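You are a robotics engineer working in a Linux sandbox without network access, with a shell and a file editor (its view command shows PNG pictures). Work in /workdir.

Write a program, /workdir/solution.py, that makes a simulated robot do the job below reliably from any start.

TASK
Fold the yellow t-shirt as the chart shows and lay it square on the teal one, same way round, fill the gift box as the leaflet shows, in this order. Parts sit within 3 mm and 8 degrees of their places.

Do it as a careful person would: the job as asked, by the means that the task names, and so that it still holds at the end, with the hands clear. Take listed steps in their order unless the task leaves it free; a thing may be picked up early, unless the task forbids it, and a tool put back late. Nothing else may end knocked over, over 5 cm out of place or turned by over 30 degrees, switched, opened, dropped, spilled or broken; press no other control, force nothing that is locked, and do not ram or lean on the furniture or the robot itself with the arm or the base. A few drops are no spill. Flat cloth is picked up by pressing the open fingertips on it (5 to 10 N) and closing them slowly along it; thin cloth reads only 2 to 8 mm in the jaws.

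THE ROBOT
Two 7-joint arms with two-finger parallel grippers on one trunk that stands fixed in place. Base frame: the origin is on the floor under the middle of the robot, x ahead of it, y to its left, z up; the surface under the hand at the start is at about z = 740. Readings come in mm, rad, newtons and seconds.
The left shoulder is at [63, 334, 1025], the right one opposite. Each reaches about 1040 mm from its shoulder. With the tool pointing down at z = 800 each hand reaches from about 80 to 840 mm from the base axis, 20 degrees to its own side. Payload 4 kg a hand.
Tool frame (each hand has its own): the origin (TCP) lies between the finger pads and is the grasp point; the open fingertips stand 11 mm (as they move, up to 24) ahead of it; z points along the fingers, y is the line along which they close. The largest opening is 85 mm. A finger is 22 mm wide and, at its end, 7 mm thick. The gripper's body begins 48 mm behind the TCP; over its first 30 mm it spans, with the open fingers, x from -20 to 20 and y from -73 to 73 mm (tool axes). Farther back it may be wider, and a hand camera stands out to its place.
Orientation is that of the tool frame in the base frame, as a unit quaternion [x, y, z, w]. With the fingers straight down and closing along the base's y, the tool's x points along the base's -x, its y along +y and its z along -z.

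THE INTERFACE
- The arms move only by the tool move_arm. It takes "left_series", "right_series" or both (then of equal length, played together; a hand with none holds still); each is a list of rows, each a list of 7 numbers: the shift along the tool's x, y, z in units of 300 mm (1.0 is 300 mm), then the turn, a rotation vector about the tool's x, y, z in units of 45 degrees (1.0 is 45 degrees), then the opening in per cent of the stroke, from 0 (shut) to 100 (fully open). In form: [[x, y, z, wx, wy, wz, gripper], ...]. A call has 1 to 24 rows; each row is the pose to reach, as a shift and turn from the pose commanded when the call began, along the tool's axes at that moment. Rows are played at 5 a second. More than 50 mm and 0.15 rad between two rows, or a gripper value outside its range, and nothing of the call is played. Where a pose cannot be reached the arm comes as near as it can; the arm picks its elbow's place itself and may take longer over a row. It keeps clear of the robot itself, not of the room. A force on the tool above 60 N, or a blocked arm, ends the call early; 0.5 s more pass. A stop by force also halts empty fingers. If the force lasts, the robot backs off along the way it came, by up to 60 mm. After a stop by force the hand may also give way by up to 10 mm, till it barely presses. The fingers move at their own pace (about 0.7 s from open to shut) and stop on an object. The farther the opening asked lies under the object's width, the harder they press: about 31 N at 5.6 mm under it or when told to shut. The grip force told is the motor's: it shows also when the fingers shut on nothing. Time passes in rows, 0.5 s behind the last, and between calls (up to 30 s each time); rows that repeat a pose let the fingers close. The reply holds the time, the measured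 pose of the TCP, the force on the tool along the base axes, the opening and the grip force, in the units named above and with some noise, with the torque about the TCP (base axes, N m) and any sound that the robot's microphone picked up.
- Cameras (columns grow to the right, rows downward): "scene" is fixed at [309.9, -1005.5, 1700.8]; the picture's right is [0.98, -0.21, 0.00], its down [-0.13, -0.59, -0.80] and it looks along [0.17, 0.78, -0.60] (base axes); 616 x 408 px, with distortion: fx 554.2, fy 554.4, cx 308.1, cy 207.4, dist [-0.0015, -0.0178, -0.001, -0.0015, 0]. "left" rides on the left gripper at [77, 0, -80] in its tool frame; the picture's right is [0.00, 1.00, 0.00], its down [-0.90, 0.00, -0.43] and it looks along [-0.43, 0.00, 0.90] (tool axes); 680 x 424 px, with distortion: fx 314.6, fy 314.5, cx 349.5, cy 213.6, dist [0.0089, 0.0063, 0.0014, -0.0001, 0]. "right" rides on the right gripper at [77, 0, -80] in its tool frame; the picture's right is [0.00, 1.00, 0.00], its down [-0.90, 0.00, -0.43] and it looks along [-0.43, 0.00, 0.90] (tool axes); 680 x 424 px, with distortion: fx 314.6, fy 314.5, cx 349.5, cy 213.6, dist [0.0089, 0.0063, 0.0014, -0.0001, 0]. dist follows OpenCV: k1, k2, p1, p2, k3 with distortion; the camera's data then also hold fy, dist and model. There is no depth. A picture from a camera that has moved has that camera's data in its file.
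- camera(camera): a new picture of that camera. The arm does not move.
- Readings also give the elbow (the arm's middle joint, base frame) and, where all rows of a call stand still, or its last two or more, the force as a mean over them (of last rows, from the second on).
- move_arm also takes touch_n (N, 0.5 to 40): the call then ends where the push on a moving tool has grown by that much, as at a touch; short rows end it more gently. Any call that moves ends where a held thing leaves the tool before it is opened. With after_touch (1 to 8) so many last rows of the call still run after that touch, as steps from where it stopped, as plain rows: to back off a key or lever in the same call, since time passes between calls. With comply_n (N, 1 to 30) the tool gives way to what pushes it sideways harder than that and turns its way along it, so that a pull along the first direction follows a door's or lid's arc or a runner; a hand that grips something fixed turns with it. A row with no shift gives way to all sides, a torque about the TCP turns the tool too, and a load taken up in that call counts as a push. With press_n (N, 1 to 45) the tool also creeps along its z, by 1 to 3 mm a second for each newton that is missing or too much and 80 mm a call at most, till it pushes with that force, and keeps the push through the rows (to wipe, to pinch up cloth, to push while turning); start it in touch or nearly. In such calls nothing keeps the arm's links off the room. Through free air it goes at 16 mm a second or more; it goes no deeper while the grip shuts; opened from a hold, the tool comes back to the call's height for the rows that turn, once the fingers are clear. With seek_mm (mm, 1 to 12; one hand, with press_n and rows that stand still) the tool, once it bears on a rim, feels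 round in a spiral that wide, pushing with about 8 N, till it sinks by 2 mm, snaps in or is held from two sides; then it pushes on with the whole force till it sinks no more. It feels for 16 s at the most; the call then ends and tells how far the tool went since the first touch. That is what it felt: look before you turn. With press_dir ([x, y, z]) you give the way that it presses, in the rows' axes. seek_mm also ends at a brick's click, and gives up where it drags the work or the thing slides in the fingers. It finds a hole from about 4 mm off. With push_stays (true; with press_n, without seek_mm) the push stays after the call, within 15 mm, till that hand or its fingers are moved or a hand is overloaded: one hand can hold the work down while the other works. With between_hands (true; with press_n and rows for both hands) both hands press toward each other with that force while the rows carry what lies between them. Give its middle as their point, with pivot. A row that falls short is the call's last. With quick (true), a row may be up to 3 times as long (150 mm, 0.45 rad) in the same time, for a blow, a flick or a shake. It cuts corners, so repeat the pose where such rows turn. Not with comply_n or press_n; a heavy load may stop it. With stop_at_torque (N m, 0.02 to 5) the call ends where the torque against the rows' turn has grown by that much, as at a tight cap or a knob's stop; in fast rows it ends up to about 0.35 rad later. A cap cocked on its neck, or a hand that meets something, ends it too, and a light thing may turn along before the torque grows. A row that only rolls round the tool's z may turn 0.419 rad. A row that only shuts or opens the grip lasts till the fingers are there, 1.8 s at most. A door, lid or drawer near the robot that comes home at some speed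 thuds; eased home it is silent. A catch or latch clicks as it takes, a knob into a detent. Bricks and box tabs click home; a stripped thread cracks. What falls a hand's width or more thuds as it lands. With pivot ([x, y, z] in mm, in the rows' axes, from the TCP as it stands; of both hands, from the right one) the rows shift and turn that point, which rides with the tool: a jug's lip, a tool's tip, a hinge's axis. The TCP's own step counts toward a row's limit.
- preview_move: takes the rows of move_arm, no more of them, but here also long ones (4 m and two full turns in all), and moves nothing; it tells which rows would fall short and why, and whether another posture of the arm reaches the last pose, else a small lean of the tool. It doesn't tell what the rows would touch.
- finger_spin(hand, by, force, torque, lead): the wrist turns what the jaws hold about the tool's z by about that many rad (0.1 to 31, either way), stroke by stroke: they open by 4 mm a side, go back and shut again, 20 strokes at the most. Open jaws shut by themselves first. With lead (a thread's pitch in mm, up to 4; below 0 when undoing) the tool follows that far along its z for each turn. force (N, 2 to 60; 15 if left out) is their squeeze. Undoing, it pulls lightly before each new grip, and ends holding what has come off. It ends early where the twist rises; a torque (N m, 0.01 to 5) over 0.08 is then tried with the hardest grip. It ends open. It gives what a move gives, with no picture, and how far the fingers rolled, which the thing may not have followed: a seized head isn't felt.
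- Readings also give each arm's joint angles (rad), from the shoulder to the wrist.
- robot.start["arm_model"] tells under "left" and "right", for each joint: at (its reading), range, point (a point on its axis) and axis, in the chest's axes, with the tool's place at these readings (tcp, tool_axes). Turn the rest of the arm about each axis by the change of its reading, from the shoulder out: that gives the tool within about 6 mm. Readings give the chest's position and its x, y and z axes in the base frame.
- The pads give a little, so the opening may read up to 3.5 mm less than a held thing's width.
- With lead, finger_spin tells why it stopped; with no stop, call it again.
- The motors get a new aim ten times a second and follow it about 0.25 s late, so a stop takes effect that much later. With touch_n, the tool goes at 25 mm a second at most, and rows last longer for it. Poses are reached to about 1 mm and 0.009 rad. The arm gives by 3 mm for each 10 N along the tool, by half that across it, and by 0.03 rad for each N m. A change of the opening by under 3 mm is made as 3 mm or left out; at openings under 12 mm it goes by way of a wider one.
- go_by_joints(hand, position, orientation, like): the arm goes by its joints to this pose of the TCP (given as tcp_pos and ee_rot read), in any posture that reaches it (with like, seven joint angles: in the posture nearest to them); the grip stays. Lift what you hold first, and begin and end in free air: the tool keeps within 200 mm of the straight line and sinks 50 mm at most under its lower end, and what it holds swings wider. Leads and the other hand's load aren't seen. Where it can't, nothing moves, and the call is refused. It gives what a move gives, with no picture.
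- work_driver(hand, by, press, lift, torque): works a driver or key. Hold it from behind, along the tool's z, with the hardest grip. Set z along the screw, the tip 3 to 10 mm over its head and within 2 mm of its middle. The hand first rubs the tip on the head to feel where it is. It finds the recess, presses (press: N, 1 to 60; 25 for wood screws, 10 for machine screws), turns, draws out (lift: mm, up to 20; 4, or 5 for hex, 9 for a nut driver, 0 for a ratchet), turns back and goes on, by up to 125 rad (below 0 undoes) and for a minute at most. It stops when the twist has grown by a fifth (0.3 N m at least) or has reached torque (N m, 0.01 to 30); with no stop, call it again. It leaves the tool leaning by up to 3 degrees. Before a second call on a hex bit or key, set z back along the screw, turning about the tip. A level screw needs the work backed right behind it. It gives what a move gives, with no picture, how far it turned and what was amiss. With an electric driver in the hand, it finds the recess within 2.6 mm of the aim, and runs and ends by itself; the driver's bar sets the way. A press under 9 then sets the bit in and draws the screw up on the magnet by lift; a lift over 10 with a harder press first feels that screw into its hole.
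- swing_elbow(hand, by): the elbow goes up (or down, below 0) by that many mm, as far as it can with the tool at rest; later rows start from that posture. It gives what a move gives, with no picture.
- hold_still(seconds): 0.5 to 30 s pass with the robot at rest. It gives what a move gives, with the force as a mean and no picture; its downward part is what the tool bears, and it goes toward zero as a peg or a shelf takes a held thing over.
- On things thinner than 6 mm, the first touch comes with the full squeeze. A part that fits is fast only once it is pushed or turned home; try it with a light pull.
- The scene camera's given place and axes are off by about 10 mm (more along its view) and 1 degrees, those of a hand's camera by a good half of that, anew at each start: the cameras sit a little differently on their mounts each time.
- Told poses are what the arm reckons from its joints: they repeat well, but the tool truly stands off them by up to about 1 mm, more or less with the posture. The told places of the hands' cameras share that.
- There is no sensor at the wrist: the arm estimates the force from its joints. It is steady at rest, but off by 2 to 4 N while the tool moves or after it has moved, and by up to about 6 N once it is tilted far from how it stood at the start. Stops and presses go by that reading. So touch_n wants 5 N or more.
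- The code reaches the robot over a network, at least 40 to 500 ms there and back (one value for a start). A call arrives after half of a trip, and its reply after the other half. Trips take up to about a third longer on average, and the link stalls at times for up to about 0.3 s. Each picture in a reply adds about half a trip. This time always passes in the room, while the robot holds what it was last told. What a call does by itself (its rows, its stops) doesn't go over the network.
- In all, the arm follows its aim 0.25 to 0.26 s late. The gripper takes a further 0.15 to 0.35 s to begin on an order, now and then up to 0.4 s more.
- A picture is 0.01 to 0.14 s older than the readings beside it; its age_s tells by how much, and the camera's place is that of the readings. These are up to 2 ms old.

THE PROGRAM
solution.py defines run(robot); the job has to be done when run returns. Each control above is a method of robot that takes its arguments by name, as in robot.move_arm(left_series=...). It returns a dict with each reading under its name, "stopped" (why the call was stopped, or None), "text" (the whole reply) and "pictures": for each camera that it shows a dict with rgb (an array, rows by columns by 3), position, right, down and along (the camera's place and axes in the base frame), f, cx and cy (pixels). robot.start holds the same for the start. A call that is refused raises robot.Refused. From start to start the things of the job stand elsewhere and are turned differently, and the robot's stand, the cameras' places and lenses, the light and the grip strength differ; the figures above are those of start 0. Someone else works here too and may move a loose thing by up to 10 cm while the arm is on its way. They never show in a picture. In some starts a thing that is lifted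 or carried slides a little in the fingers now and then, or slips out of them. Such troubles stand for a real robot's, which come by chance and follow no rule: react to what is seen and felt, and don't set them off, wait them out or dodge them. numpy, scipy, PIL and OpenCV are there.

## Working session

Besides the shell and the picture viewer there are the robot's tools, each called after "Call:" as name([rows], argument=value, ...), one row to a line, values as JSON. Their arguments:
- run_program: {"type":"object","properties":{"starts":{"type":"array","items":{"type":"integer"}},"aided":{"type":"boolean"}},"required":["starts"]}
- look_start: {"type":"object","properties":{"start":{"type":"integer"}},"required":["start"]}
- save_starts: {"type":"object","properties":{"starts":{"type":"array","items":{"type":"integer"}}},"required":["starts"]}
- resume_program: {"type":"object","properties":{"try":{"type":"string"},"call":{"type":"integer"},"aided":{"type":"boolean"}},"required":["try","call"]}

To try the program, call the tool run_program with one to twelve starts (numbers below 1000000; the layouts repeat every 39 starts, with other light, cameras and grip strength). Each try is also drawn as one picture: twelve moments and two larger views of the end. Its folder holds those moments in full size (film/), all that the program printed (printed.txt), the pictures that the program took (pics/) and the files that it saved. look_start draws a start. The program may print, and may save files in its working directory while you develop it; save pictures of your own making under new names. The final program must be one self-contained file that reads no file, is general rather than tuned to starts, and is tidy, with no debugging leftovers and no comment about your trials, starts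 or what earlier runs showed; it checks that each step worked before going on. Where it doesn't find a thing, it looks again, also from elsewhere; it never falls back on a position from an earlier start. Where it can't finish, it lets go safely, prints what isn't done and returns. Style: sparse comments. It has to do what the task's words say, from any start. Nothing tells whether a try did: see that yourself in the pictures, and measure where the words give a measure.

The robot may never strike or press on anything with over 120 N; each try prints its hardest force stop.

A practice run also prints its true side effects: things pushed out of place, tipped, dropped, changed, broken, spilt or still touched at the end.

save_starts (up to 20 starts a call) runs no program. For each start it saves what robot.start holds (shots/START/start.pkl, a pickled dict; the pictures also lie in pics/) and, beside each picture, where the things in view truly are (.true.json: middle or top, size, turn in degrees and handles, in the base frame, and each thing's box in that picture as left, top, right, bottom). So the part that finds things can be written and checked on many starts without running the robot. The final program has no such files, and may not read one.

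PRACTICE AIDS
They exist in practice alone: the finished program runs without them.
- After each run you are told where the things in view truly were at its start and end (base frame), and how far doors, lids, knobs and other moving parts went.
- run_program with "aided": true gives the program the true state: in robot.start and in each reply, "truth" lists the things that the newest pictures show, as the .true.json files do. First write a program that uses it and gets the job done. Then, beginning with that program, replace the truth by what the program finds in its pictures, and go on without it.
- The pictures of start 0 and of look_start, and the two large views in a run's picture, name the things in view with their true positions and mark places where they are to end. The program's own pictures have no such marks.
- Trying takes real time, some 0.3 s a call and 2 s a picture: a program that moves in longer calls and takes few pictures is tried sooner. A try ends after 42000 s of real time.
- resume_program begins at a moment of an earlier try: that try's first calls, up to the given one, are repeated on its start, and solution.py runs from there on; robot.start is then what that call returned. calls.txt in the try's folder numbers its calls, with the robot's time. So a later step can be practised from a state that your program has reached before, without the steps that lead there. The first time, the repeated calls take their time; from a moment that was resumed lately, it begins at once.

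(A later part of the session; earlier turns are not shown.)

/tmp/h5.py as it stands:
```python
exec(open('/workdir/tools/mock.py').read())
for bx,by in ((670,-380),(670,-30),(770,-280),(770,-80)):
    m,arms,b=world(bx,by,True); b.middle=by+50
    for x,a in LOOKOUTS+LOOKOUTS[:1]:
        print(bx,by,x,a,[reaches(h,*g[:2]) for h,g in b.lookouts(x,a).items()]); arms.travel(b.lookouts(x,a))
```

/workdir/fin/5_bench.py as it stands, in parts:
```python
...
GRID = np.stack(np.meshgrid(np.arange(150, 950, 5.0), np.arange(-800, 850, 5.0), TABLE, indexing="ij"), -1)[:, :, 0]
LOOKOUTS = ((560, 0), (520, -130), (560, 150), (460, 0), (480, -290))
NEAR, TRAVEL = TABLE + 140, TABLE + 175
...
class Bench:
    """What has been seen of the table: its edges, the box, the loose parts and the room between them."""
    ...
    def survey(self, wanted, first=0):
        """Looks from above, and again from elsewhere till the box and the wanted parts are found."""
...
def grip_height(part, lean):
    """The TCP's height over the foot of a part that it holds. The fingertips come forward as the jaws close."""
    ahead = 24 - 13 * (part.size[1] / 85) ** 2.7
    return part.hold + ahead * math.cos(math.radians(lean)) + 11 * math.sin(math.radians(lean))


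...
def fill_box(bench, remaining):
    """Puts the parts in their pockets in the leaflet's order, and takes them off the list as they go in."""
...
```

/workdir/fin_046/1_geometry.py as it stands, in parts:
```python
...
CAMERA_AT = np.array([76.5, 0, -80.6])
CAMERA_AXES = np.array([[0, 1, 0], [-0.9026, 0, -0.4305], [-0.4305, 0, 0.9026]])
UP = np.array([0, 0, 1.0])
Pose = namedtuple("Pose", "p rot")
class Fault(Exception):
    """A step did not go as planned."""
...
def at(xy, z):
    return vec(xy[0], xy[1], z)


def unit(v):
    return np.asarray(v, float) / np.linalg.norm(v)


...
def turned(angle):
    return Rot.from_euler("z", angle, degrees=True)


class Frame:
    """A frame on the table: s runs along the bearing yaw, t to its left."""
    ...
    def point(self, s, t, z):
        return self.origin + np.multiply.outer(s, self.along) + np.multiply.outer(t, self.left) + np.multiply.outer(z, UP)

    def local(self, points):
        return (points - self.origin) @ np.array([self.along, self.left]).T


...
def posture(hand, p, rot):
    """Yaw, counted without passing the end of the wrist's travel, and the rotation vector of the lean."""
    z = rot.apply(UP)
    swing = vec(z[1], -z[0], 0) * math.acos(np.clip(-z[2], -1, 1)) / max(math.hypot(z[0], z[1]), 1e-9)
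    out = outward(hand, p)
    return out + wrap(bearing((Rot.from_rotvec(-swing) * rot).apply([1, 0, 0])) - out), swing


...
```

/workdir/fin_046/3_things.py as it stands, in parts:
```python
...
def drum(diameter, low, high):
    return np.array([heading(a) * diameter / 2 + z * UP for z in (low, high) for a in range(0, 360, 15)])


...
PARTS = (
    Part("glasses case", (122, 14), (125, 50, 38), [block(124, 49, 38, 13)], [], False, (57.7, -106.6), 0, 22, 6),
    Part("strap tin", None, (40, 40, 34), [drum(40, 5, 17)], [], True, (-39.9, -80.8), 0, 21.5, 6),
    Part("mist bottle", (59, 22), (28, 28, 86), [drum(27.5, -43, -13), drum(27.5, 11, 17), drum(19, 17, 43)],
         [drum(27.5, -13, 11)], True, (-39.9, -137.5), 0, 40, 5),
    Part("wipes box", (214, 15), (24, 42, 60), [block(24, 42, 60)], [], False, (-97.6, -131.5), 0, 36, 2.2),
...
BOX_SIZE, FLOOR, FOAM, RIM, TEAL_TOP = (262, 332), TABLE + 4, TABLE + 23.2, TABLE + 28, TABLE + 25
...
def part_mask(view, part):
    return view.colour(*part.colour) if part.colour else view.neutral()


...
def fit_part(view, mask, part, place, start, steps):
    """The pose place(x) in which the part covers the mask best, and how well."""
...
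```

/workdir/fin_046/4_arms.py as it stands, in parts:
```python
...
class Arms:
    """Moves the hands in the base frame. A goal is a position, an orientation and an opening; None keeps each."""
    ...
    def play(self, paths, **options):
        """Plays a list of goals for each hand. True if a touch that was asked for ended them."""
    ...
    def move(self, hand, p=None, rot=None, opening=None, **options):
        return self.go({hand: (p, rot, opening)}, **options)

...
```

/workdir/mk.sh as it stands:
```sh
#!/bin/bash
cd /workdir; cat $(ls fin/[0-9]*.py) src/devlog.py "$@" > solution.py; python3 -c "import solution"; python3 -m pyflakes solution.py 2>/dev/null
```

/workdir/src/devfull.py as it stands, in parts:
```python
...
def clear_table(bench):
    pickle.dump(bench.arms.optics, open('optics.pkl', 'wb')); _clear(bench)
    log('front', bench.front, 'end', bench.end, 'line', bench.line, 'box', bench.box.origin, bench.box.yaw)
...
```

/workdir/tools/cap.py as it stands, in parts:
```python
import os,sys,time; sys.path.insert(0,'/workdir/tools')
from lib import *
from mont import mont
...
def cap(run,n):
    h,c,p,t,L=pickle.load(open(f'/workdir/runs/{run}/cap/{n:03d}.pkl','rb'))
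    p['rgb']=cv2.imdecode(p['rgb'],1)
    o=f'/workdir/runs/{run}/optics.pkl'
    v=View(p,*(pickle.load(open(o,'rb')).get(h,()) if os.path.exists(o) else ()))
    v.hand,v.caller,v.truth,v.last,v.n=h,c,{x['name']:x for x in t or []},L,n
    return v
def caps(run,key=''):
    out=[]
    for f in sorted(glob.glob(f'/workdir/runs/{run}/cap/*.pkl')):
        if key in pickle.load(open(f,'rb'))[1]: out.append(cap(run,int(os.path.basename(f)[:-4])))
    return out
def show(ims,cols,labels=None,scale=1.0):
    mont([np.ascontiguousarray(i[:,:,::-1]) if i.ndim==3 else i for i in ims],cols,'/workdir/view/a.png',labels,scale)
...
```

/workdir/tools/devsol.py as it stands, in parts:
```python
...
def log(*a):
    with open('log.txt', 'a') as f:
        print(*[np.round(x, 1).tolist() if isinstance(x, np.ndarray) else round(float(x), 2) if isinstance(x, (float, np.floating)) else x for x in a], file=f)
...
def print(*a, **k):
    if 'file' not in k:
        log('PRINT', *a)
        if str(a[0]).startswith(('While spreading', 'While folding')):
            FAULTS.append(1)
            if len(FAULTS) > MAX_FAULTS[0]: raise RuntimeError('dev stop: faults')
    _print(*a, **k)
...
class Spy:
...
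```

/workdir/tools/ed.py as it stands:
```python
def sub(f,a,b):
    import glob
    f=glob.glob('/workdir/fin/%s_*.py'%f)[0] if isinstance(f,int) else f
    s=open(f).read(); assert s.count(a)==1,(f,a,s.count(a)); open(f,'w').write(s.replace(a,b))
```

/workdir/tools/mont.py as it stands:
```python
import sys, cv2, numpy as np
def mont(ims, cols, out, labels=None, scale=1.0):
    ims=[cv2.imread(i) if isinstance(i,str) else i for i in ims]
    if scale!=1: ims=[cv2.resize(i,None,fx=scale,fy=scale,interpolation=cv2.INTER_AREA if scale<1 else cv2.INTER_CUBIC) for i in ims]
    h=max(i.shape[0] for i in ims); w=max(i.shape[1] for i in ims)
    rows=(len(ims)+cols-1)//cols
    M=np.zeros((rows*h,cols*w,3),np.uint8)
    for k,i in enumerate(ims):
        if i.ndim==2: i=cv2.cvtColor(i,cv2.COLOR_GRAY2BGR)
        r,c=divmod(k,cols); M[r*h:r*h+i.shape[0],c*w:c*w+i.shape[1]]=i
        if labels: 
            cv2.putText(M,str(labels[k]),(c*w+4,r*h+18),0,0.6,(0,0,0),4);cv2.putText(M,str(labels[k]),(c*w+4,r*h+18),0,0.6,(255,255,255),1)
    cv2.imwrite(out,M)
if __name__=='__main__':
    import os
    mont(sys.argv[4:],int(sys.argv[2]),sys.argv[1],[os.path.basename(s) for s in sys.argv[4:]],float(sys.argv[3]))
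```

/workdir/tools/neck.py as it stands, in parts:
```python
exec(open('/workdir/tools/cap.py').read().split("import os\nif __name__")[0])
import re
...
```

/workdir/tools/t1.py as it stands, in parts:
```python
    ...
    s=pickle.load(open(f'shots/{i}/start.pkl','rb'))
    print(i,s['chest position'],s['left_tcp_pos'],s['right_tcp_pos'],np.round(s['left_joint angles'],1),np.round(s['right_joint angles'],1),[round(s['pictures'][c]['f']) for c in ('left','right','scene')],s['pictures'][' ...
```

View /workdir/view/a.png

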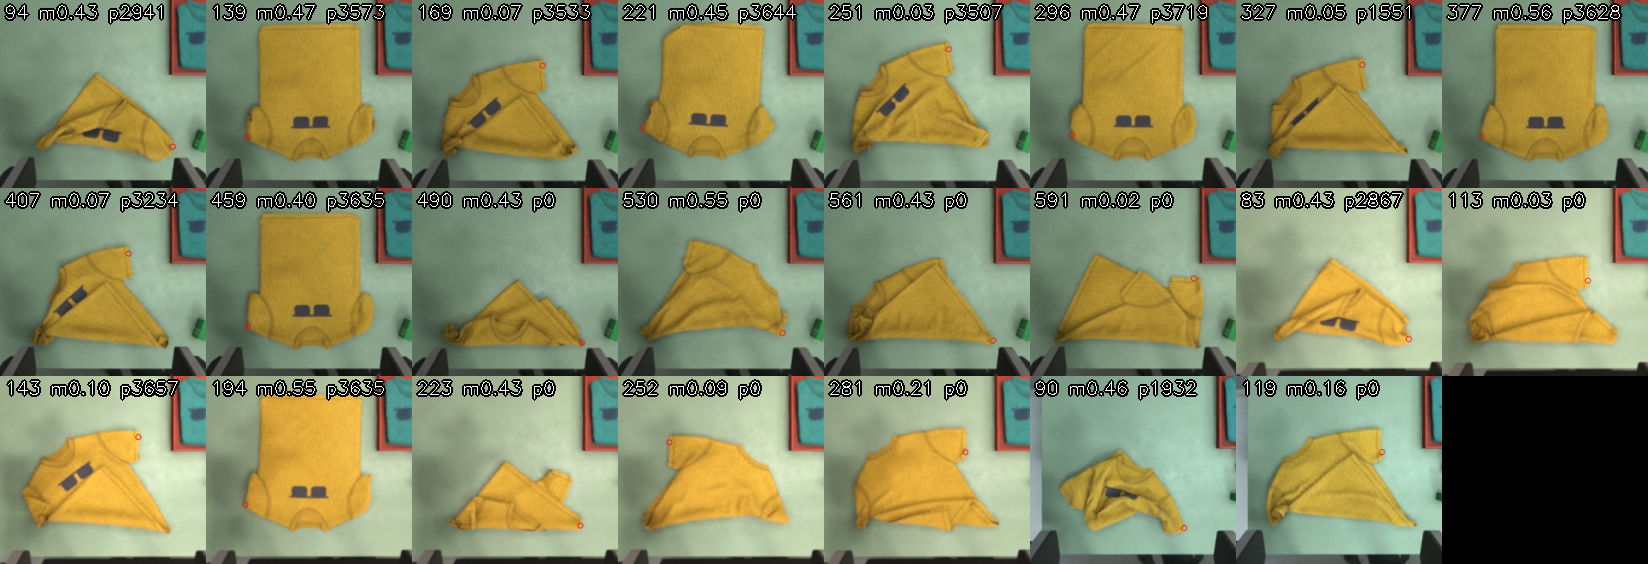

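```bash
cd /workdir && python3 - <<'E'
exec(open('/workdir/tools/ed.py').read())
sub(5,'(480, -290)','(420, -270)')
E
python3 /tmp/h5.py | grep -v "True_, np.True_"
cat > src/d48.py <<'E'


def run(robot):
    arms = Arms(Spy(robot))
    bench = Bench(arms)
    clear_table(bench)
    rng = np.random.default_rng(int(robot.start['left_tcp_pos'][0] * 10))
    order = [PARTS[k].name for k in rng.permutation(5)]
    drops, slides = set(order[:1]), set(order[1:4])
    real, real_grasp, real_seat = sight_box, grasp, seat
    def dropping(bench, part, empty, lean):
        if part.name in drops:
            drops.remove(part.name)
            p, rot = arms.pose['right']
            q = bench.box.point(*part.pocket, p[2])
            arms.move('right', p + (q - p) * rng.uniform(0, 0.8) - 25 * UP)
            p = arms.pose['right'].p
            arms.play({'right': [(p + unit(q - p) * 15 * k, rot, 100) for k in (0, 1, 2, 3)]})
            raise Fault('forced drop of the ' + part.name)
        return real(bench, part, empty, lean)
    def sliding(bench, hand, part, p, rot):
        if part.name in slides and __import__('sys')._getframe(1).f_code.co_name == 'take':
            slides.remove(part.name)
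            dx, dz = rng.uniform(2, 6.5) * rng.choice((-1, 1)), rng.uniform(-5, 4)
            log('SLIDE', part.name, dx, dz)
            p = p - dx * unit(at(rot.apply([1, 0, 0]), 0)) + dz * UP
        return real_grasp(bench, hand, part, p, rot)
    def seating(bench, part, lean):
        log('SEAT', part.name, FLOOR + 0.5 + grip_height(part, lean)); r = real_seat(bench, part, lean); log('SEATED', r); return r
    globals().update(sight_box=dropping, grasp=sliding, seat=seating)
    remaining = list(PARTS)
    fill_box(bench, remaining)
    print('remaining', [p.name for p in remaining])
    bench.survey([])
    for part in PARTS:
        t = [t for n, t in TRUTH.items() if part.name in n][0]
        print(part.name, np.round(bench.box.local(np.array(t['centre'])) - part.pocket).tolist(), t['foot_top_z'][0], t.get('tilt'))
E
./mk.sh src/devfull.py src/d48.py
```

```text
(no output)
```

Call:
run_program(starts=[1020,1022,1031,1035,29,62], aided=true)

```text
start 1020: the program ran to its end; ended at 428 s after 249 calls; force stops 0; side effects: none; picture: runs/048_start1020/film.png
truly, at the start (base frame, mm): yellow t-shirt middle [632.0, 272.0, 761.0], its own corners (two of the hem, then the upper outer ends) [[597.0, 283.0, 750.0], [625.0, 279.0, 741.0], [632.0, 216.0, 741.0], [585.0, 358.0, 741.0]], the middle of its top edge [684.0, 301.0, 743.0], 23% lying open; small glasses case middle [492.0, 129.0, 759.0], turned 25.0 degrees; strap tin middle [515.0, -291.0, 757.0], turned 128.0 degrees; lens mist bottle middle [477.0, -120.0, 783.0], turned 106.0 degrees; sun stick middle [674.0, 0.0, 771.0], turned -134.0 degrees; wipes box middle [491.0, -26.0, 770.0], turned 130.0 degrees; folded teal t-shirt middle [717.0, -175.0, 754.0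], turned -90.0 degrees; gift box middle [720.0, -230.0, 754.0], turned -90.0 degrees; blue cloth middle [666.0, -492.0, 762.0], its own corners [[679.0, -545.0, 740.0], [778.0, -497.0, 740.0], [721.0, -546.0, 771.0], [630.0, -425.0, 740.0]], 20% lying open
truly, at the end (base frame, mm): yellow t-shirt middle [632.0, 272.0, 761.0], its own corners (two of the hem, then the upper outer ends) [[597.0, 283.0, 750.0], [625.0, 279.0, 741.0], [632.0, 216.0, 741.0], [585.0, 358.0, 741.0]], the middle of its top edge [684.0, 301.0, 743.0], 23% lying open; small glasses case middle [776.0, -342.0, 765.0], turned -90.0 degrees; strap tin middle [678.0, -316.0, 763.0], turned 137.0 degrees; lens mist bottle middle [678.0, -373.0, 789.0], turned 80.0 degrees; sun stick middle [620.0, -310.0, 777.0], turned -24.0 degrees; wipes box middle [620.0, -367.0, 776.0], turned -90.0 degrees
While filling the box: forced drop of the wipes box
remaining []
glasses case [2.0, 2.0] 746.0 0
strap tin [2.0, 2.0] 746.0 0
mist bottle [2.0, 2.0] 746.0 0
wipes box [2.0, 2.0] 746.0 0
sun stick [2.0, 4.0] 746.0 0

start 1022: the program ran to its end; ended at 379 s after 245 calls; force stops 0; side effects: none; picture: runs/048_start1022/film.png
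truly, at the start (base frame, mm): yellow t-shirt middle [754.0, 327.0, 761.0], its own corners (two of the hem, then the upper outer ends) [[719.0, 330.0, 751.0], [746.0, 332.0, 741.0], [766.0, 272.0, 741.0], [691.0, 402.0, 741.0]], the middle of its top edge [800.0, 366.0, 743.0], 23% lying open; small glasses case middle [542.0, -31.0, 759.0], turned 0.0 degrees; strap tin middle [572.0, 94.0, 757.0], turned 132.0 degrees; lens mist bottle middle [469.0, -181.0, 783.0], turned -117.0 degrees; sun stick middle [552.0, -165.0, 771.0], turned -98.0 degrees; wipes box middle [443.0, -10.0, 770.0], turned 173.0 degrees; gift box middle [720.0, -130.0, 754.0], turned -90.0 degrees; folded teal t-shirt middle [717.0, -75.0, 754.0], turned -90.0 degrees; blue cloth middle [666.0, -392.0, 762.0], its own corners [[679.0, -445.0, 740.0], [778.0, -397.0, 740.0], [721.0, -446.0, 771.0], [630.0, -325.0, 740.0]], 20% lying open
truly, at the end (base frame, mm): yellow t-shirt middle [754.0, 327.0, 761.0], its own corners (two of the hem, then the upper outer ends) [[719.0, 330.0, 751.0], [746.0, 332.0, 741.0], [766.0, 272.0, 741.0], [691.0, 402.0, 741.0]], the middle of its top edge [800.0, 366.0, 743.0], 23% lying open; small glasses case middle [783.0, -238.0, 765.0], turned -89.0 degrees; strap tin middle [684.0, -213.0, 763.0], turned 64.0 degrees; lens mist bottle middle [685.0, -270.0, 789.0], turned -136.0 degrees; sun stick middle [626.0, -209.0, 777.0], turned -11.0 degrees; wipes box middle [639.0, -264.0, 775.0], turned 91.0 degrees
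While filling the box: forced drop of the glasses case
While filling the box: stopped in row 4 (right hand): the held thing left the tool; the commanded pose is now the measured one
remaining []
glasses case [1.0, -3.0] 746.0 0
strap tin [0.0, -3.0] 746.0 0
mist bottle [1.0, -3.0] 746.0 1
wipes box [13.0, -3.0] 750.0 60
sun stick [-0.0, -4.0] 746.0 0

start 1031: the program ran to its end; ended at 428 s after 254 calls; force stops 0; side effects: ck cloth was pushed out of place; picture: runs/048_start1031/film.png
truly, at the start (base frame, mm): yellow t-shirt middle [670.0, 432.0, 761.0], its own corners (two of the hem, then the upper outer ends) [[636.0, 442.0, 750.0], [663.0, 439.0, 741.0], [673.0, 376.0, 741.0], [621.0, 516.0, 741.0]], the middle of its top edge [722.0, 463.0, 743.0], 22% lying open; small glasses case middle [422.0, -51.0, 759.0], turned 120.0 degrees; strap tin middle [499.0, -333.0, 757.0], turned -8.0 degrees; lens mist bottle middle [471.0, -200.0, 783.0], turned -4.0 degrees; sun stick middle [355.0, -210.0, 771.0], turned -76.0 degrees; wipes box middle [551.0, 162.0, 770.0], turned 112.0 degrees; blue cloth middle [616.0, -342.0, 762.0], its own corners [[629.0, -395.0, 740.0], [728.0, -347.0, 740.0], [671.0, -396.0, 771.0], [580.0, -275.0, 740.0]], 20% lying open; gift box middle [670.0, -80.0, 754.0], turned -90.0 degrees; folded teal t-shirt middle [667.0, -25.0, 754.0], turned -90.0 degrees
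truly, at the end (base frame, mm): yellow t-shirt middle [670.0, 432.0, 761.0], its own corners (two of the hem, then the upper outer ends) [[636.0, 442.0, 750.0], [663.0, 439.0, 741.0], [673.0, 376.0, 741.0], [621.0, 516.0, 741.0]], the middle of its top edge [722.0, 463.0, 743.0], 22% lying open; small glasses case middle [725.0, -187.0, 765.0], turned 90.0 degrees; strap tin middle [582.0, -266.0, 757.0], turned -163.0 degrees; lens mist bottle middle [471.0, -200.0, 783.0], turned -4.0 degrees; sun stick middle [355.0, -210.0, 771.0], turned -76.0 degrees; wipes box middle [279.0, -50.0, 770.0], turned 86.0 degrees
While filling the box: forced drop of the strap tin
While filling the box: the strap tin did not go into its pocket
While filling the box: the strap tin did not go into its pocket
While filling the box: the strap tin did not go into its pocket
While filling the box: the strap tin is not where it was seen
While filling the box: the strap tin is not where it was seen
remaining ['strap tin', 'mist bottle', 'wipes box', 'sun stick']
glasses case [0.0, 1.0] 746.0 0
strap tin [-44.0, -106.0] 740.0 0
mist bottle [-156.0, 16.0] 740.0 0
wipes box [-292.0, 158.0] 740.0 0
sun stick [-214.0, -57.0] 740.0 0

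start 1035: the program ran to its end; ended at 411 s after 271 calls; force stops 0; side effects: none; picture: runs/048_start1035/film.png
truly, at the start (base frame, mm): yellow t-shirt middle [587.0, 306.0, 761.0], its own corners (two of the hem, then the upper outer ends) [[554.0, 293.0, 750.0], [577.0, 307.0, 741.0], [623.0, 263.0, 741.0], [497.0, 344.0, 741.0]], the middle of its top edge [610.0, 362.0, 743.0], 22% lying open; small glasses case middle [356.0, -42.0, 759.0], turned 140.0 degrees; strap tin middle [431.0, -241.0, 757.0], turned 163.0 degrees; lens mist bottle middle [364.0, -307.0, 783.0], turned 71.0 degrees; sun stick middle [476.0, -313.0, 771.0], turned -82.0 degrees; wipes box middle [510.0, 90.0, 770.0], turned 83.0 degrees; blue cloth middle [616.0, -392.0, 762.0], its own corners [[629.0, -445.0, 740.0], [728.0, -397.0, 740.0], [671.0, -446.0, 771.0], [580.0, -325.0, 740.0]], 20% lying open; gift box middle [670.0, -130.0, 754.0], turned -90.0 degrees; folded teal t-shirt middle [667.0, -75.0, 754.0], turned -90.0 degrees
truly, at the end (base frame, mm): yellow t-shirt middle [587.0, 306.0, 761.0], its own corners (two of the hem, then the upper outer ends) [[554.0, 293.0, 750.0], [577.0, 307.0, 741.0], [623.0, 263.0, 741.0], [497.0, 344.0, 741.0]], the middle of its top edge [610.0, 362.0, 743.0], 22% lying open; small glasses case middle [727.0, -236.0, 765.0], turned 90.0 degrees; strap tin middle [632.0, -211.0, 772.0], turned 155.0 degrees; lens mist bottle middle [629.0, -267.0, 789.0], turned 48.0 degrees; sun stick middle [570.0, -206.0, 777.0], turned 6.0 degrees; wipes box middle [571.0, -261.0, 776.0], turned 90.0 degrees
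While filling the box: forced drop of the glasses case
While filling the box: the mist bottle did not go into its pocket
remaining []
glasses case [-1.0, -3.0] 746.0 0
strap tin [1.0, -4.0] 742.0 52
mist bottle [-2.0, -3.0] 746.0 0
wipes box [-2.0, -3.0] 746.0 0
sun stick [-3.0, -4.0] 746.0 0

start 29: the program ran to its end; ended at 403 s after 200 calls; force stops 0; side effects: none; picture: runs/048_start29/film.png
truly, at the start (base frame, mm): yellow t-shirt middle [695.0, 474.0, 761.0], its own corners (two of the hem, then the upper outer ends) [[660.0, 463.0, 751.0], [685.0, 475.0, 741.0], [726.0, 428.0, 741.0], [608.0, 519.0, 741.0]], the middle of its top edge [721.0, 527.0, 743.0], 22% lying open; small glasses case middle [542.0, 71.0, 759.0], turned 2.0 degrees; strap tin middle [495.0, -226.0, 757.0], turned 71.0 degrees; lens mist bottle middle [533.0, -100.0, 783.0], turned 115.0 degrees; sun stick middle [453.0, 13.0, 771.0], turned -19.0 degrees; wipes box middle [535.0, 233.0, 770.0], turned 14.0 degrees; gift box middle [720.0, -30.0, 754.0], turned -90.0 degrees; folded teal t-shirt middle [717.0, 25.0, 754.0], turned -90.0 degrees; blue cloth middle [666.0, -292.0, 762.0], its own corners [[679.0, -345.0, 740.0], [778.0, -297.0, 740.0], [721.0, -346.0, 771.0], [630.0, -225.0, 740.0]], 20% lying open
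truly, at the end (base frame, mm): yellow t-shirt middle [695.0, 474.0, 761.0], its own corners (two of the hem, then the upper outer ends) [[660.0, 463.0, 751.0], [685.0, 475.0, 741.0], [726.0, 428.0, 741.0], [608.0, 519.0, 741.0]], the middle of its top edge [721.0, 527.0, 743.0], 22% lying open; small glasses case middle [778.0, -138.0, 765.0], turned -90.0 degrees; strap tin middle [681.0, -112.0, 763.0], turned 45.0 degrees; lens mist bottle middle [681.0, -170.0, 789.0], turned 103.0 degrees; sun stick middle [622.0, -108.0, 777.0], turned 30.0 degrees; wipes box middle [635.0, -164.0, 776.0], turned 90.0 degrees
While filling the box: forced drop of the strap tin
remaining []
glasses case [-1.0, -1.0] 746.0 0
strap tin [-0.0, 0.0] 746.0 0
mist bottle [-1.0, -1.0] 746.0 1
wipes box [11.0, -1.0] 749.0 56
sun stick [-2.0, -0.0] 746.0 0

start 62: the program ran to its end; ended at 577 s after 360 calls; force stops 0; side effects: none; picture: runs/048_start62/film.png
truly, at the start (base frame, mm): yellow t-shirt middle [669.0, 393.0, 761.0], its own corners (two of the hem, then the upper outer ends) [[633.0, 396.0, 750.0], [660.0, 398.0, 741.0], [682.0, 339.0, 741.0], [604.0, 466.0, 741.0]], the middle of its top edge [713.0, 433.0, 743.0], 23% lying open; small glasses case middle [502.0, -89.0, 759.0], turned 27.0 degrees; strap tin middle [489.0, 77.0, 757.0], turned 13.0 degrees; lens mist bottle middle [565.0, -292.0, 783.0], turned -86.0 degrees; sun stick middle [480.0, -221.0, 771.0], turned 31.0 degrees; wipes box middle [758.0, 152.0, 770.0], turned -126.0 degrees; gift box middle [770.0, -80.0, 754.0], turned -90.0 degrees
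truly, at the end (base frame, mm): yellow t-shirt middle [669.0, 393.0, 761.0], its own corners (two of the hem, then the upper outer ends) [[633.0, 396.0, 750.0], [660.0, 398.0, 741.0], [682.0, 339.0, 741.0], [604.0, 466.0, 741.0]], the middle of its top edge [713.0, 433.0, 743.0], 23% lying open; small glasses case middle [700.0, -132.0, 783.0], turned 30.0 degrees; strap tin middle [485.0, -480.0, 757.0], turned -49.0 degrees; lens mist bottle middle [565.0, -292.0, 783.0], turned -86.0 degrees; sun stick middle [480.0, -221.0, 771.0], turned 31.0 degrees; wipes box middle [375.0, -55.0, 770.0], turned -95.0 degrees
While filling the box: forced drop of the glasses case
While filling the box: the glasses case could not be gripped
While filling the box: stopped in row 1 (right hand): the held thing left the tool; the commanded pose is now the measured one
While filling the box: the glasses case could not be gripped
While filling the box: the glasses case could not be gripped
While filling the box: the glasses case could not be gripped
remaining ['glasses case', 'strap tin', 'mist bottle', 'wipes box', 'sun stick']
glasses case [-128.0, 56.0] 762.0 2
strap tin [-246.0, -317.0] 740.0 0
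mist bottle [-165.0, -73.0] 740.0 0
wipes box [-297.0, 159.0] 740.0 0
sun stick [-192.0, -63.0] 740.0 0
```

```bash
cd /workdir && cat > tools/seats.py <<'E'
import re,sys,glob
for f in sorted(sum([glob.glob('/workdir/runs/%s*/log.txt'%a) for a in sys.argv[1:]],[])):
    print(f.split('/')[-2]); z0=None
    for l in open(f).read().split('\n'):
        if l.startswith(('SLIDE','PRINT Wh','HELD')): print('   ',l[:150])
        if l.startswith('SEAT '): z0=float(l.split()[-1]); zs=[' '.join(l.split()[1:3])]
        if l.startswith('SEATED'): print('  ',' '.join(zs),l); z0=None
        if 'seated False' in l: print('   seated False')
        m=re.search(r'^(\d+) .* move (\w+):\d+<(\w+|<genexpr>).*?\| [rl] \[(\S+), (\S+), (\S+)\] F(\[.*?\]) w(\S+) g(\S+)',l)
        if m and z0:
            if len(zs)==1: zs.append('#%s w%s g%s'%(m[1],m[8],m[9]))
            zs.append('|' if m[2]=='seat' else '%.0f'%(float(m[6])-z0)+('!' if '!!' in l else ''))
E
python3 tools/seats.py 048
```

```text
048_start1020
    SLIDE glasses case 5.23 -3.45
   glasses case #90 w50.0 g21 | 15! 15! 14! | | -1 SEATED True
   strap tin #118 w39.6 g20 | 3 SEATED True
    SLIDE mist bottle 3.31 0.81
   mist bottle #142 w27.6 g19 | 20! 20! 20! | | 18! 5 SEATED True
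    PRINT While filling the box: forced drop of the wipes box
   wipes box #215 w41.6 g5 | 16! 1 SEATED True
    SLIDE sun stick 3.0 -3.72
   sun stick #239 w21.6 g20 | -0 SEATED True
048_start1022
    PRINT While filling the box: forced drop of the glasses case
    PRINT While filling the box: stopped in row 4 (right hand): the held thing left the tool; the commanded pose is now the measured one
   glasses case #135 w50.1 g22 | -3! SEATED True
    SLIDE strap tin 4.41 -2.07
   strap tin #158 w39.2 g20 | 16! 16! 16! | | 14! -0 SEATED True
   mist bottle #186 w27.7 g21 | 3 SEATED True
    SLIDE wipes box -2.51 -0.54
   wipes box #211 w41.7 g6 | 16! 5 SEATED True
    SLIDE sun stick -3.49 -3.39
   sun stick #235 w21.6 g21 | 11! -2 SEATED True
048_start1031
    SLIDE glasses case -3.39 0.3
   glasses case #69 w50.0 g18 | 19! 18! 18! | | 17! 10 SEATED True
   seated False
   glasses case #98 w50.0 g18 | 13! 11! 11! | | 11! 11! 11! | | 18! 18! 18! | | 12! 10! 10! | | 20! 20! 20! | | 18! 16! 8 SEATED True
    PRINT While filling the box: forced drop of the strap tin
   strap tin #182 w34.0 g0 | -1 | -1 -1 -1 -1 SEATED False
    PRINT While filling the box: the strap tin did not go into its pocket
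   strap tin #206 w34.4 g0 | -1 | -0 -0 -0 -0 SEATED False
    PRINT While filling the box: the strap tin did not go into its pocket
   strap tin #230 w34.0 g0 | -1 | 0 0 0 0 SEATED False
    PRINT While filling the box: the strap tin did not go into its pocket
    PRINT While filling the box: the strap tin is not where it was seen
    PRINT While filling the box: the strap tin is not where it was seen
048_start1035
    PRINT While filling the box: forced drop of the glasses case
   glasses case #88 w50.0 g22 | 23! 22! 15 SEATED True
    SLIDE strap tin -3.73 -3.46
   strap tin #113 w39.7 g19 | 13! 10! 9! | | 12! 9! 8! | | 8! 3! 3! | | 11! 11! 8! | | 4! SEATED True
    SLIDE mist bottle -5.14 -2.45
   mist bottle #155 w27.5 g19 | 16! 16! 16! | | 16! 16! 16! | | 15! 15! 15! | | 16! 16! 16! | | 14! 14! 14! | | 16! 16! 16! | | 13! 13! 13! | SEATED False
    PRINT While filling the box: the mist bottle did not go into its pocket
   mist bottle #214 w27.5 g18 | 2 SEATED True
   wipes box #239 w41.6 g6 | 2 SEATED True
    SLIDE sun stick -2.72 0.2
   sun stick #262 w21.6 g18 | 2 SEATED True
048_start29
   glasses case #68 w49.9 g20 | 2 SEATED True
    PRINT While filling the box: forced drop of the strap tin
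   strap tin #106 w39.0 g20 | 2 SEATED True
    SLIDE mist bottle 4.97 -3.34
   mist bottle #128 w28.2 g20 | 15! 15! 15! | | 14! 14! 13! | | 15! 15! 15! | | -1 SEATED True
    SLIDE wipes box -2.89 0.34
   wipes box #168 w41.6 g6 | 4 SEATED True
    SLIDE sun stick -2.64 2.67
   sun stick #191 w21.8 g19 | 4! SEATED True
048_start62
    PRINT While filling the box: forced drop of the glasses case
    PRINT While filling the box: the glasses case could not be gripped
    PRINT While filling the box: stopped in row 1 (right hand): the held thing left the tool; the commanded pose is now the measured one
    PRINT While filling the box: the glasses case could not be gripped
    PRINT While filling the box: the glasses case could not be gripped
    PRINT While filling the box: the glasses case could not be gripped
```

```bash
cd /workdir && cat > /tmp/h6.py <<'E'
exec(open('/workdir/tools/cap.py').read().split("import os\nif __name")[0])
D=[]
for f in sorted(glob.glob('/workdir/runs/0[34]*/log.txt')):
    if 'sight_box' not in open(f).read() or not os.path.exists(f.replace('log.txt','optics.pkl')): continue
    run=f.split('/')[-2]
    for v in caps(run,'sight_box'):
        p=np.array(v.last['right_tcp_pos']); r=Rot.from_quat(v.last['right_ee_rot'])
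        c=[(q,t) for n,t in v.truth.items() for q in PARTS if q.name in n and np.linalg.norm(np.array(t['centre'])-p)<45]
        if not c or c[0][1]['tilt']>20: continue
        D.append((run,v.n,c[0][0].name,np.array(c[0][1]['centre']),c[0][1]['tilt']))
pickle.dump(D,open('/workdir/data/held.pkl','wb')); print(len(D))
E
python3 /tmp/h6.py; rm -f view/a.png; cat > /tmp/h7.py <<'E'
exec(open('/workdir/tools/cap.py').read().split("import os\nif __name")[0])
D=pickle.load(open('/workdir/data/held.pkl','rb'))
ims=[]
for part in PARTS:
    for run,n,name,c,tilt in [d for d in D if d[2]==part.name][1::9][:6]:
        v=cap(run,n); m=part_mask(v,part)
        ims.append(v.rgb[100:,250:450]); ims.append(np.dstack([(m*255).astype(np.uint8)]*3)[100:,250:450])
show(ims,12,None,0.75)
E
python3 /tmp/h7.py
```

```text
236
```

View /workdir/view/a.png

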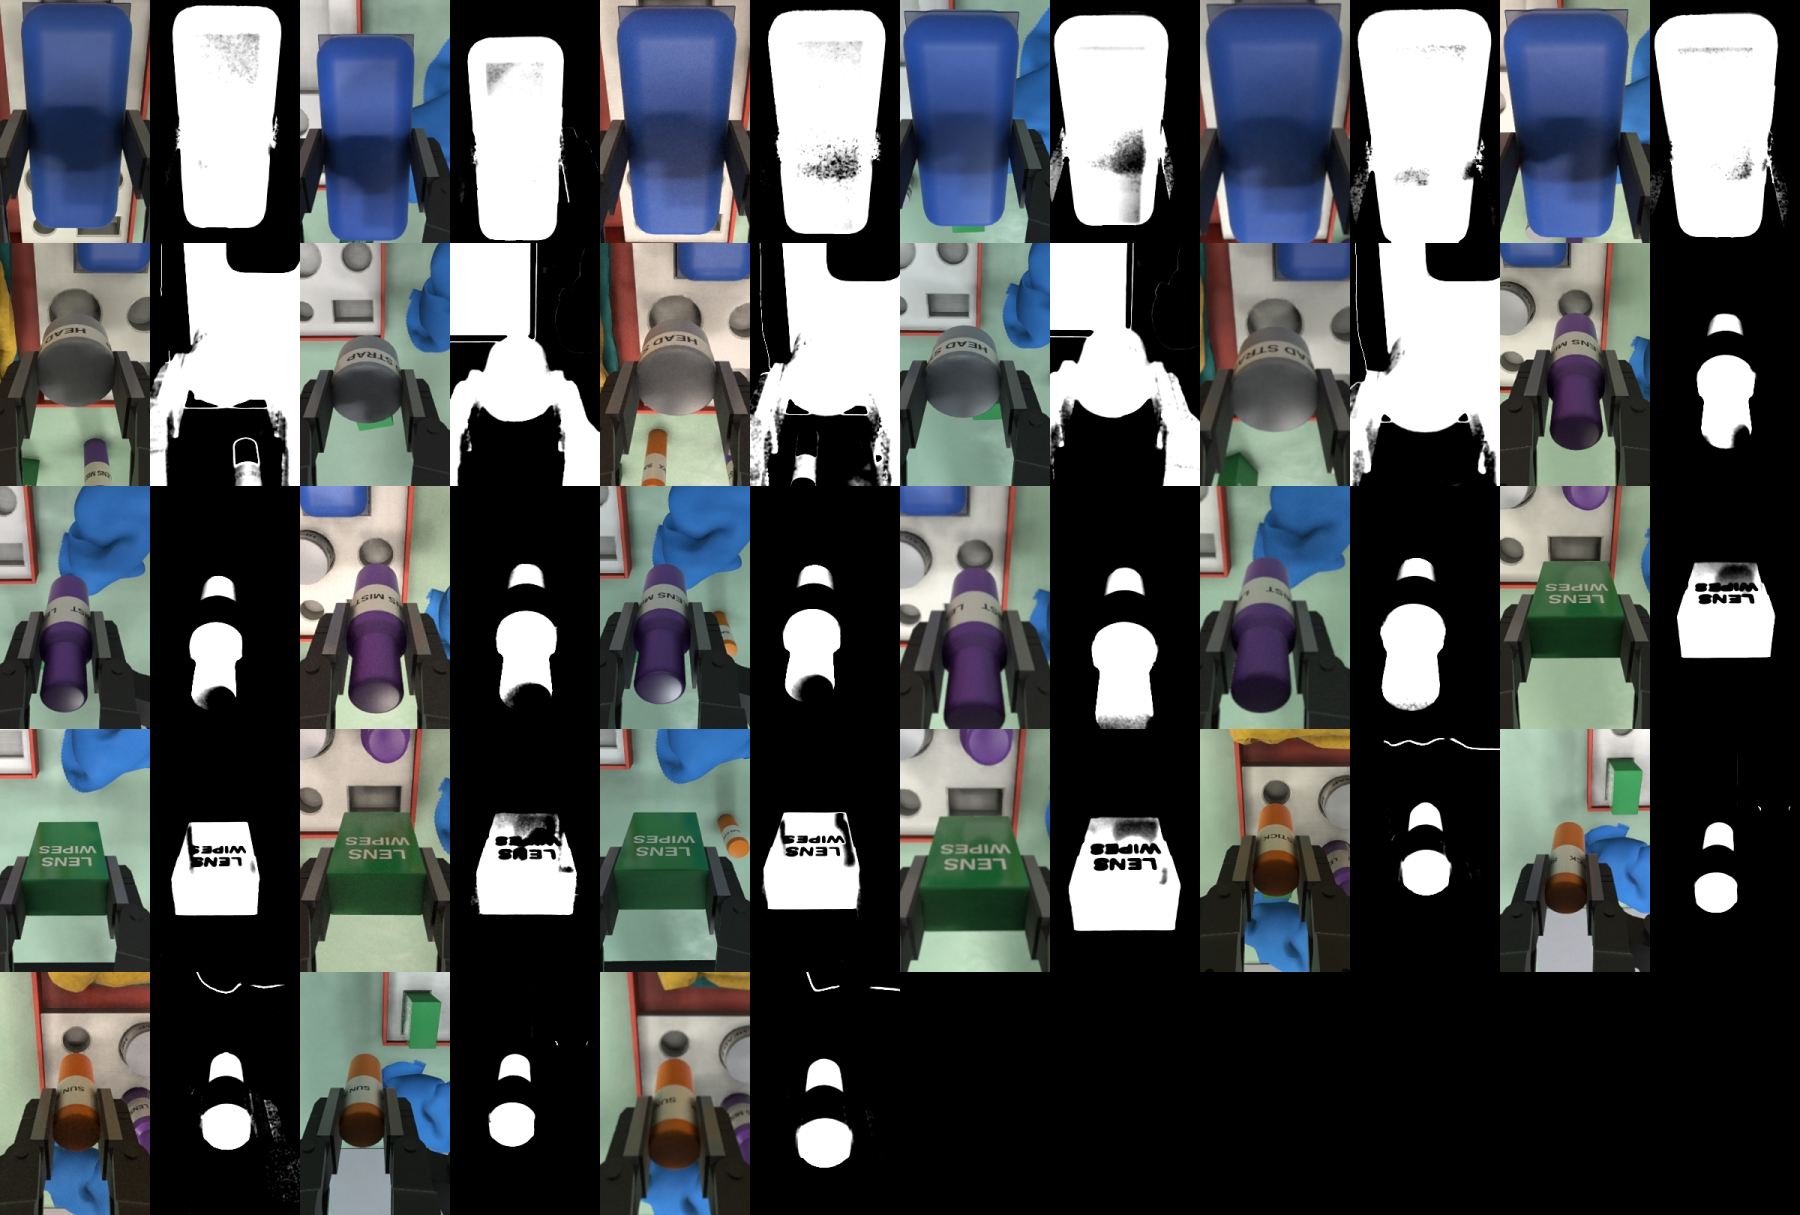

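```bash
cd /workdir && cat > /tmp/h8.py <<'E'
exec(open('/workdir/tools/cap.py').read().split("import os\nif __name")[0])
D=pickle.load(open('/workdir/data/held.pkl','rb'))
for part in PARTS:
    E=[]
    shape=part if part.colour else part._replace(solids=[drum(40,-17,17)])
    for run,n,name,c,tilt in [d for d in D if d[2]==part.name]:
        v=cap(run,n); m=part_mask(v,part)
        rot=Rot.from_matrix(v.told_axes.T@CAMERA_AXES); tcp=v.told_eye-rot.apply(CAMERA_AT)
        yaw,sw=posture('right',tcp,rot); lean=math.degrees(np.linalg.norm(sw))
        mid=tcp-UP*(grip_height(part,lean)-part.size[2]/2); F=Frame(mid,yaw)
        t0=time.time()
        pose,q=fit_part(v,m,shape,lambda x:Pose(F.point(x[0],x[1],mid[2]+x[2]),turned(yaw)),np.zeros(3),(3,1,3))
        E.append(np.r_[F.local(pose.p)-F.local(c),pose.p[2]-c[2],F.local(c)[0],c[2]-mid[2],q*100,lean,time.time()-t0])
    E=np.array(E); print(part.name,len(E),'mean',E.mean(0),'sd',E.std(0).round(2).tolist()); print('   x',E[:,0]); print('   q',E[:,5].round().astype(int))
E
python3 /tmp/h8.py
```

```text
glasses case 50 mean [ 0.2  0.2  2.9  0.8 -0.5 92.5  7.5  0. ] sd [0.47, 0.56, 1.45, 1.49, 3.51, 4.27, 6.2, 0.0]
   x [ 0.4  0.2 -0.   0.8  0.6  0.7  0.2  0.1  0.3 -0.1 -0.   0.4  0.6 -0.1  1.1  1.1  0.3  0.   0.3 -0.1  0.8  1.1  0.7  0.4  0.5 -0.4  0.   0.5 -0.3 -0.5  0.3  0.   0.4  0.2  0.5 -0.  -0.2  0.  -1.1
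 -0.9  1.   0.7 -0.4 -0.1  0.8  0.2  0.9  0.1  0.2  0.2]
   q [96 95 85 85 96 97 96 96 80 91 95 96 95 97 84 84 94 94 95 93 91 94 95 97 87 90 94 96 88 94 90 89 96 96 95 97 94 95 89 92 89 91 94 94 83 87 94 96 96 97]
strap tin 46 mean [53.2  0.3 57.   0.5  0.1 54.1  0.2  0.1] sd [7.49, 4.75, 13.0, 1.64, 1.19, 6.15, 0.13, 0.02]
   x [53.5 40.4 55.7 42.1 54.1 47.9 64.  57.  60.9 53.3 66.9 59.2 57.3 52.  62.  48.3 55.8 47.6 54.8 41.8 53.9 47.1 70.4 44.6 55.5 43.1 71.8 52.2 59.  52.9 56.3 47.5 45.6 52.5 46.5 47.3 54.4 48.  58.9
 46.3 61.8 44.5 61.8 52.9 54.6 41.4]
   q [52 55 50 52 52 62 47 60 47 62 50 61 51 60 49 57 48 63 51 54 50 63 45 54 49 56 44 62 51 61 47 64 46 61 49 54 51 61 50 63 44 62 46 62 51 61]
mist bottle 48 mean [-0.9  0.4 -2.2  0.   0.3 80.2  0.2  0. ] sd [0.98, 0.53, 1.64, 2.05, 0.94, 6.15, 0.12, 0.01]
   x [-1.5 -1.2 -1.7 -1.4 -1.1 -1.4 -1.3 -0.9  0.9  0.5 -1.3 -1.4 -1.7 -0.6 -0.2  0.5 -0.4 -0.9 -0.8 -1.3 -0.7 -0.6  0.  -0.8 -0.6 -1.  -1.5 -1.2 -1.3 -1.   0.1  0.3 -1.2 -1.3 -0.9 -0.2 -1.1 -1.7 -4.6
 -4.   0.2 -0.3 -0.4 -0.3  0.6  0.  -0.3 -0.5]
   q [74 87 74 75 91 79 75 78 86 88 79 90 78 88 75 76 74 75 88 77 75 78 74 75 72 72 76 78 77 80 81 82 76 91 77 79 79 89 74 75 76 81 91 93 82 89 92 79]
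wipes box 46 mean [-1.3  0.3 -1.7 -0.1  0.1 82.2  0.2  0. ] sd [0.66, 0.58, 1.02, 1.33, 0.9, 3.61, 0.05, 0.01]
   x [-1.1 -2.  -1.  -1.  -0.5 -0.6 -1.  -1.1 -0.7 -1.4 -1.6 -1.9 -1.5 -1.6  0.3 -0.1 -0.7 -1.3 -1.7 -1.5 -0.7 -2.  -0.6 -1.5 -1.4 -1.8 -1.2 -1.5 -1.1 -1.7 -1.  -1.8 -1.3 -1.5 -2.1 -2.2 -1.7 -2.1 -2.7
 -3.2 -0.4 -0.8 -0.8 -1.  -1.5 -0.5]
   q [82 79 89 79 85 77 82 83 88 88 87 83 82 81 81 79 87 79 77 75 83 79 89 79 84 76 84 83 83 81 81 83 83 81 87 84 83 81 79 74 89 82 84 83 83 78]
sun stick 46 mean [-2.5  0.3 -3.3  0.6  0.4 91.5  0.2  0. ] sd [0.77, 0.51, 1.09, 2.22, 2.07, 1.24, 0.11, 0.01]
   x [-2.  -0.9 -3.1 -2.9 -2.9 -2.  -2.5 -1.5 -2.7 -2.6 -3.3 -3.1 -2.6 -3.2 -1.8 -2.  -2.6 -2.3 -3.  -1.9 -3.3 -2.6 -2.3 -2.3 -1.6 -1.9 -3.1 -2.6 -2.9 -2.2 -2.5 -2.3 -2.3 -2.8 -3.5 -3.3 -2.  -2.6 -5.2
 -4.5 -2.8 -2.  -1.3 -1.4 -2.  -2. ]
   q [93 91 92 87 93 91 91 92 91 90 92 92 93 92 93 92 91 91 93 91 92 88 93 92 92 89 92 91 93 92 92 91 93 92 93 91 92 91 92 91 90 90 92 92 93 92]
```

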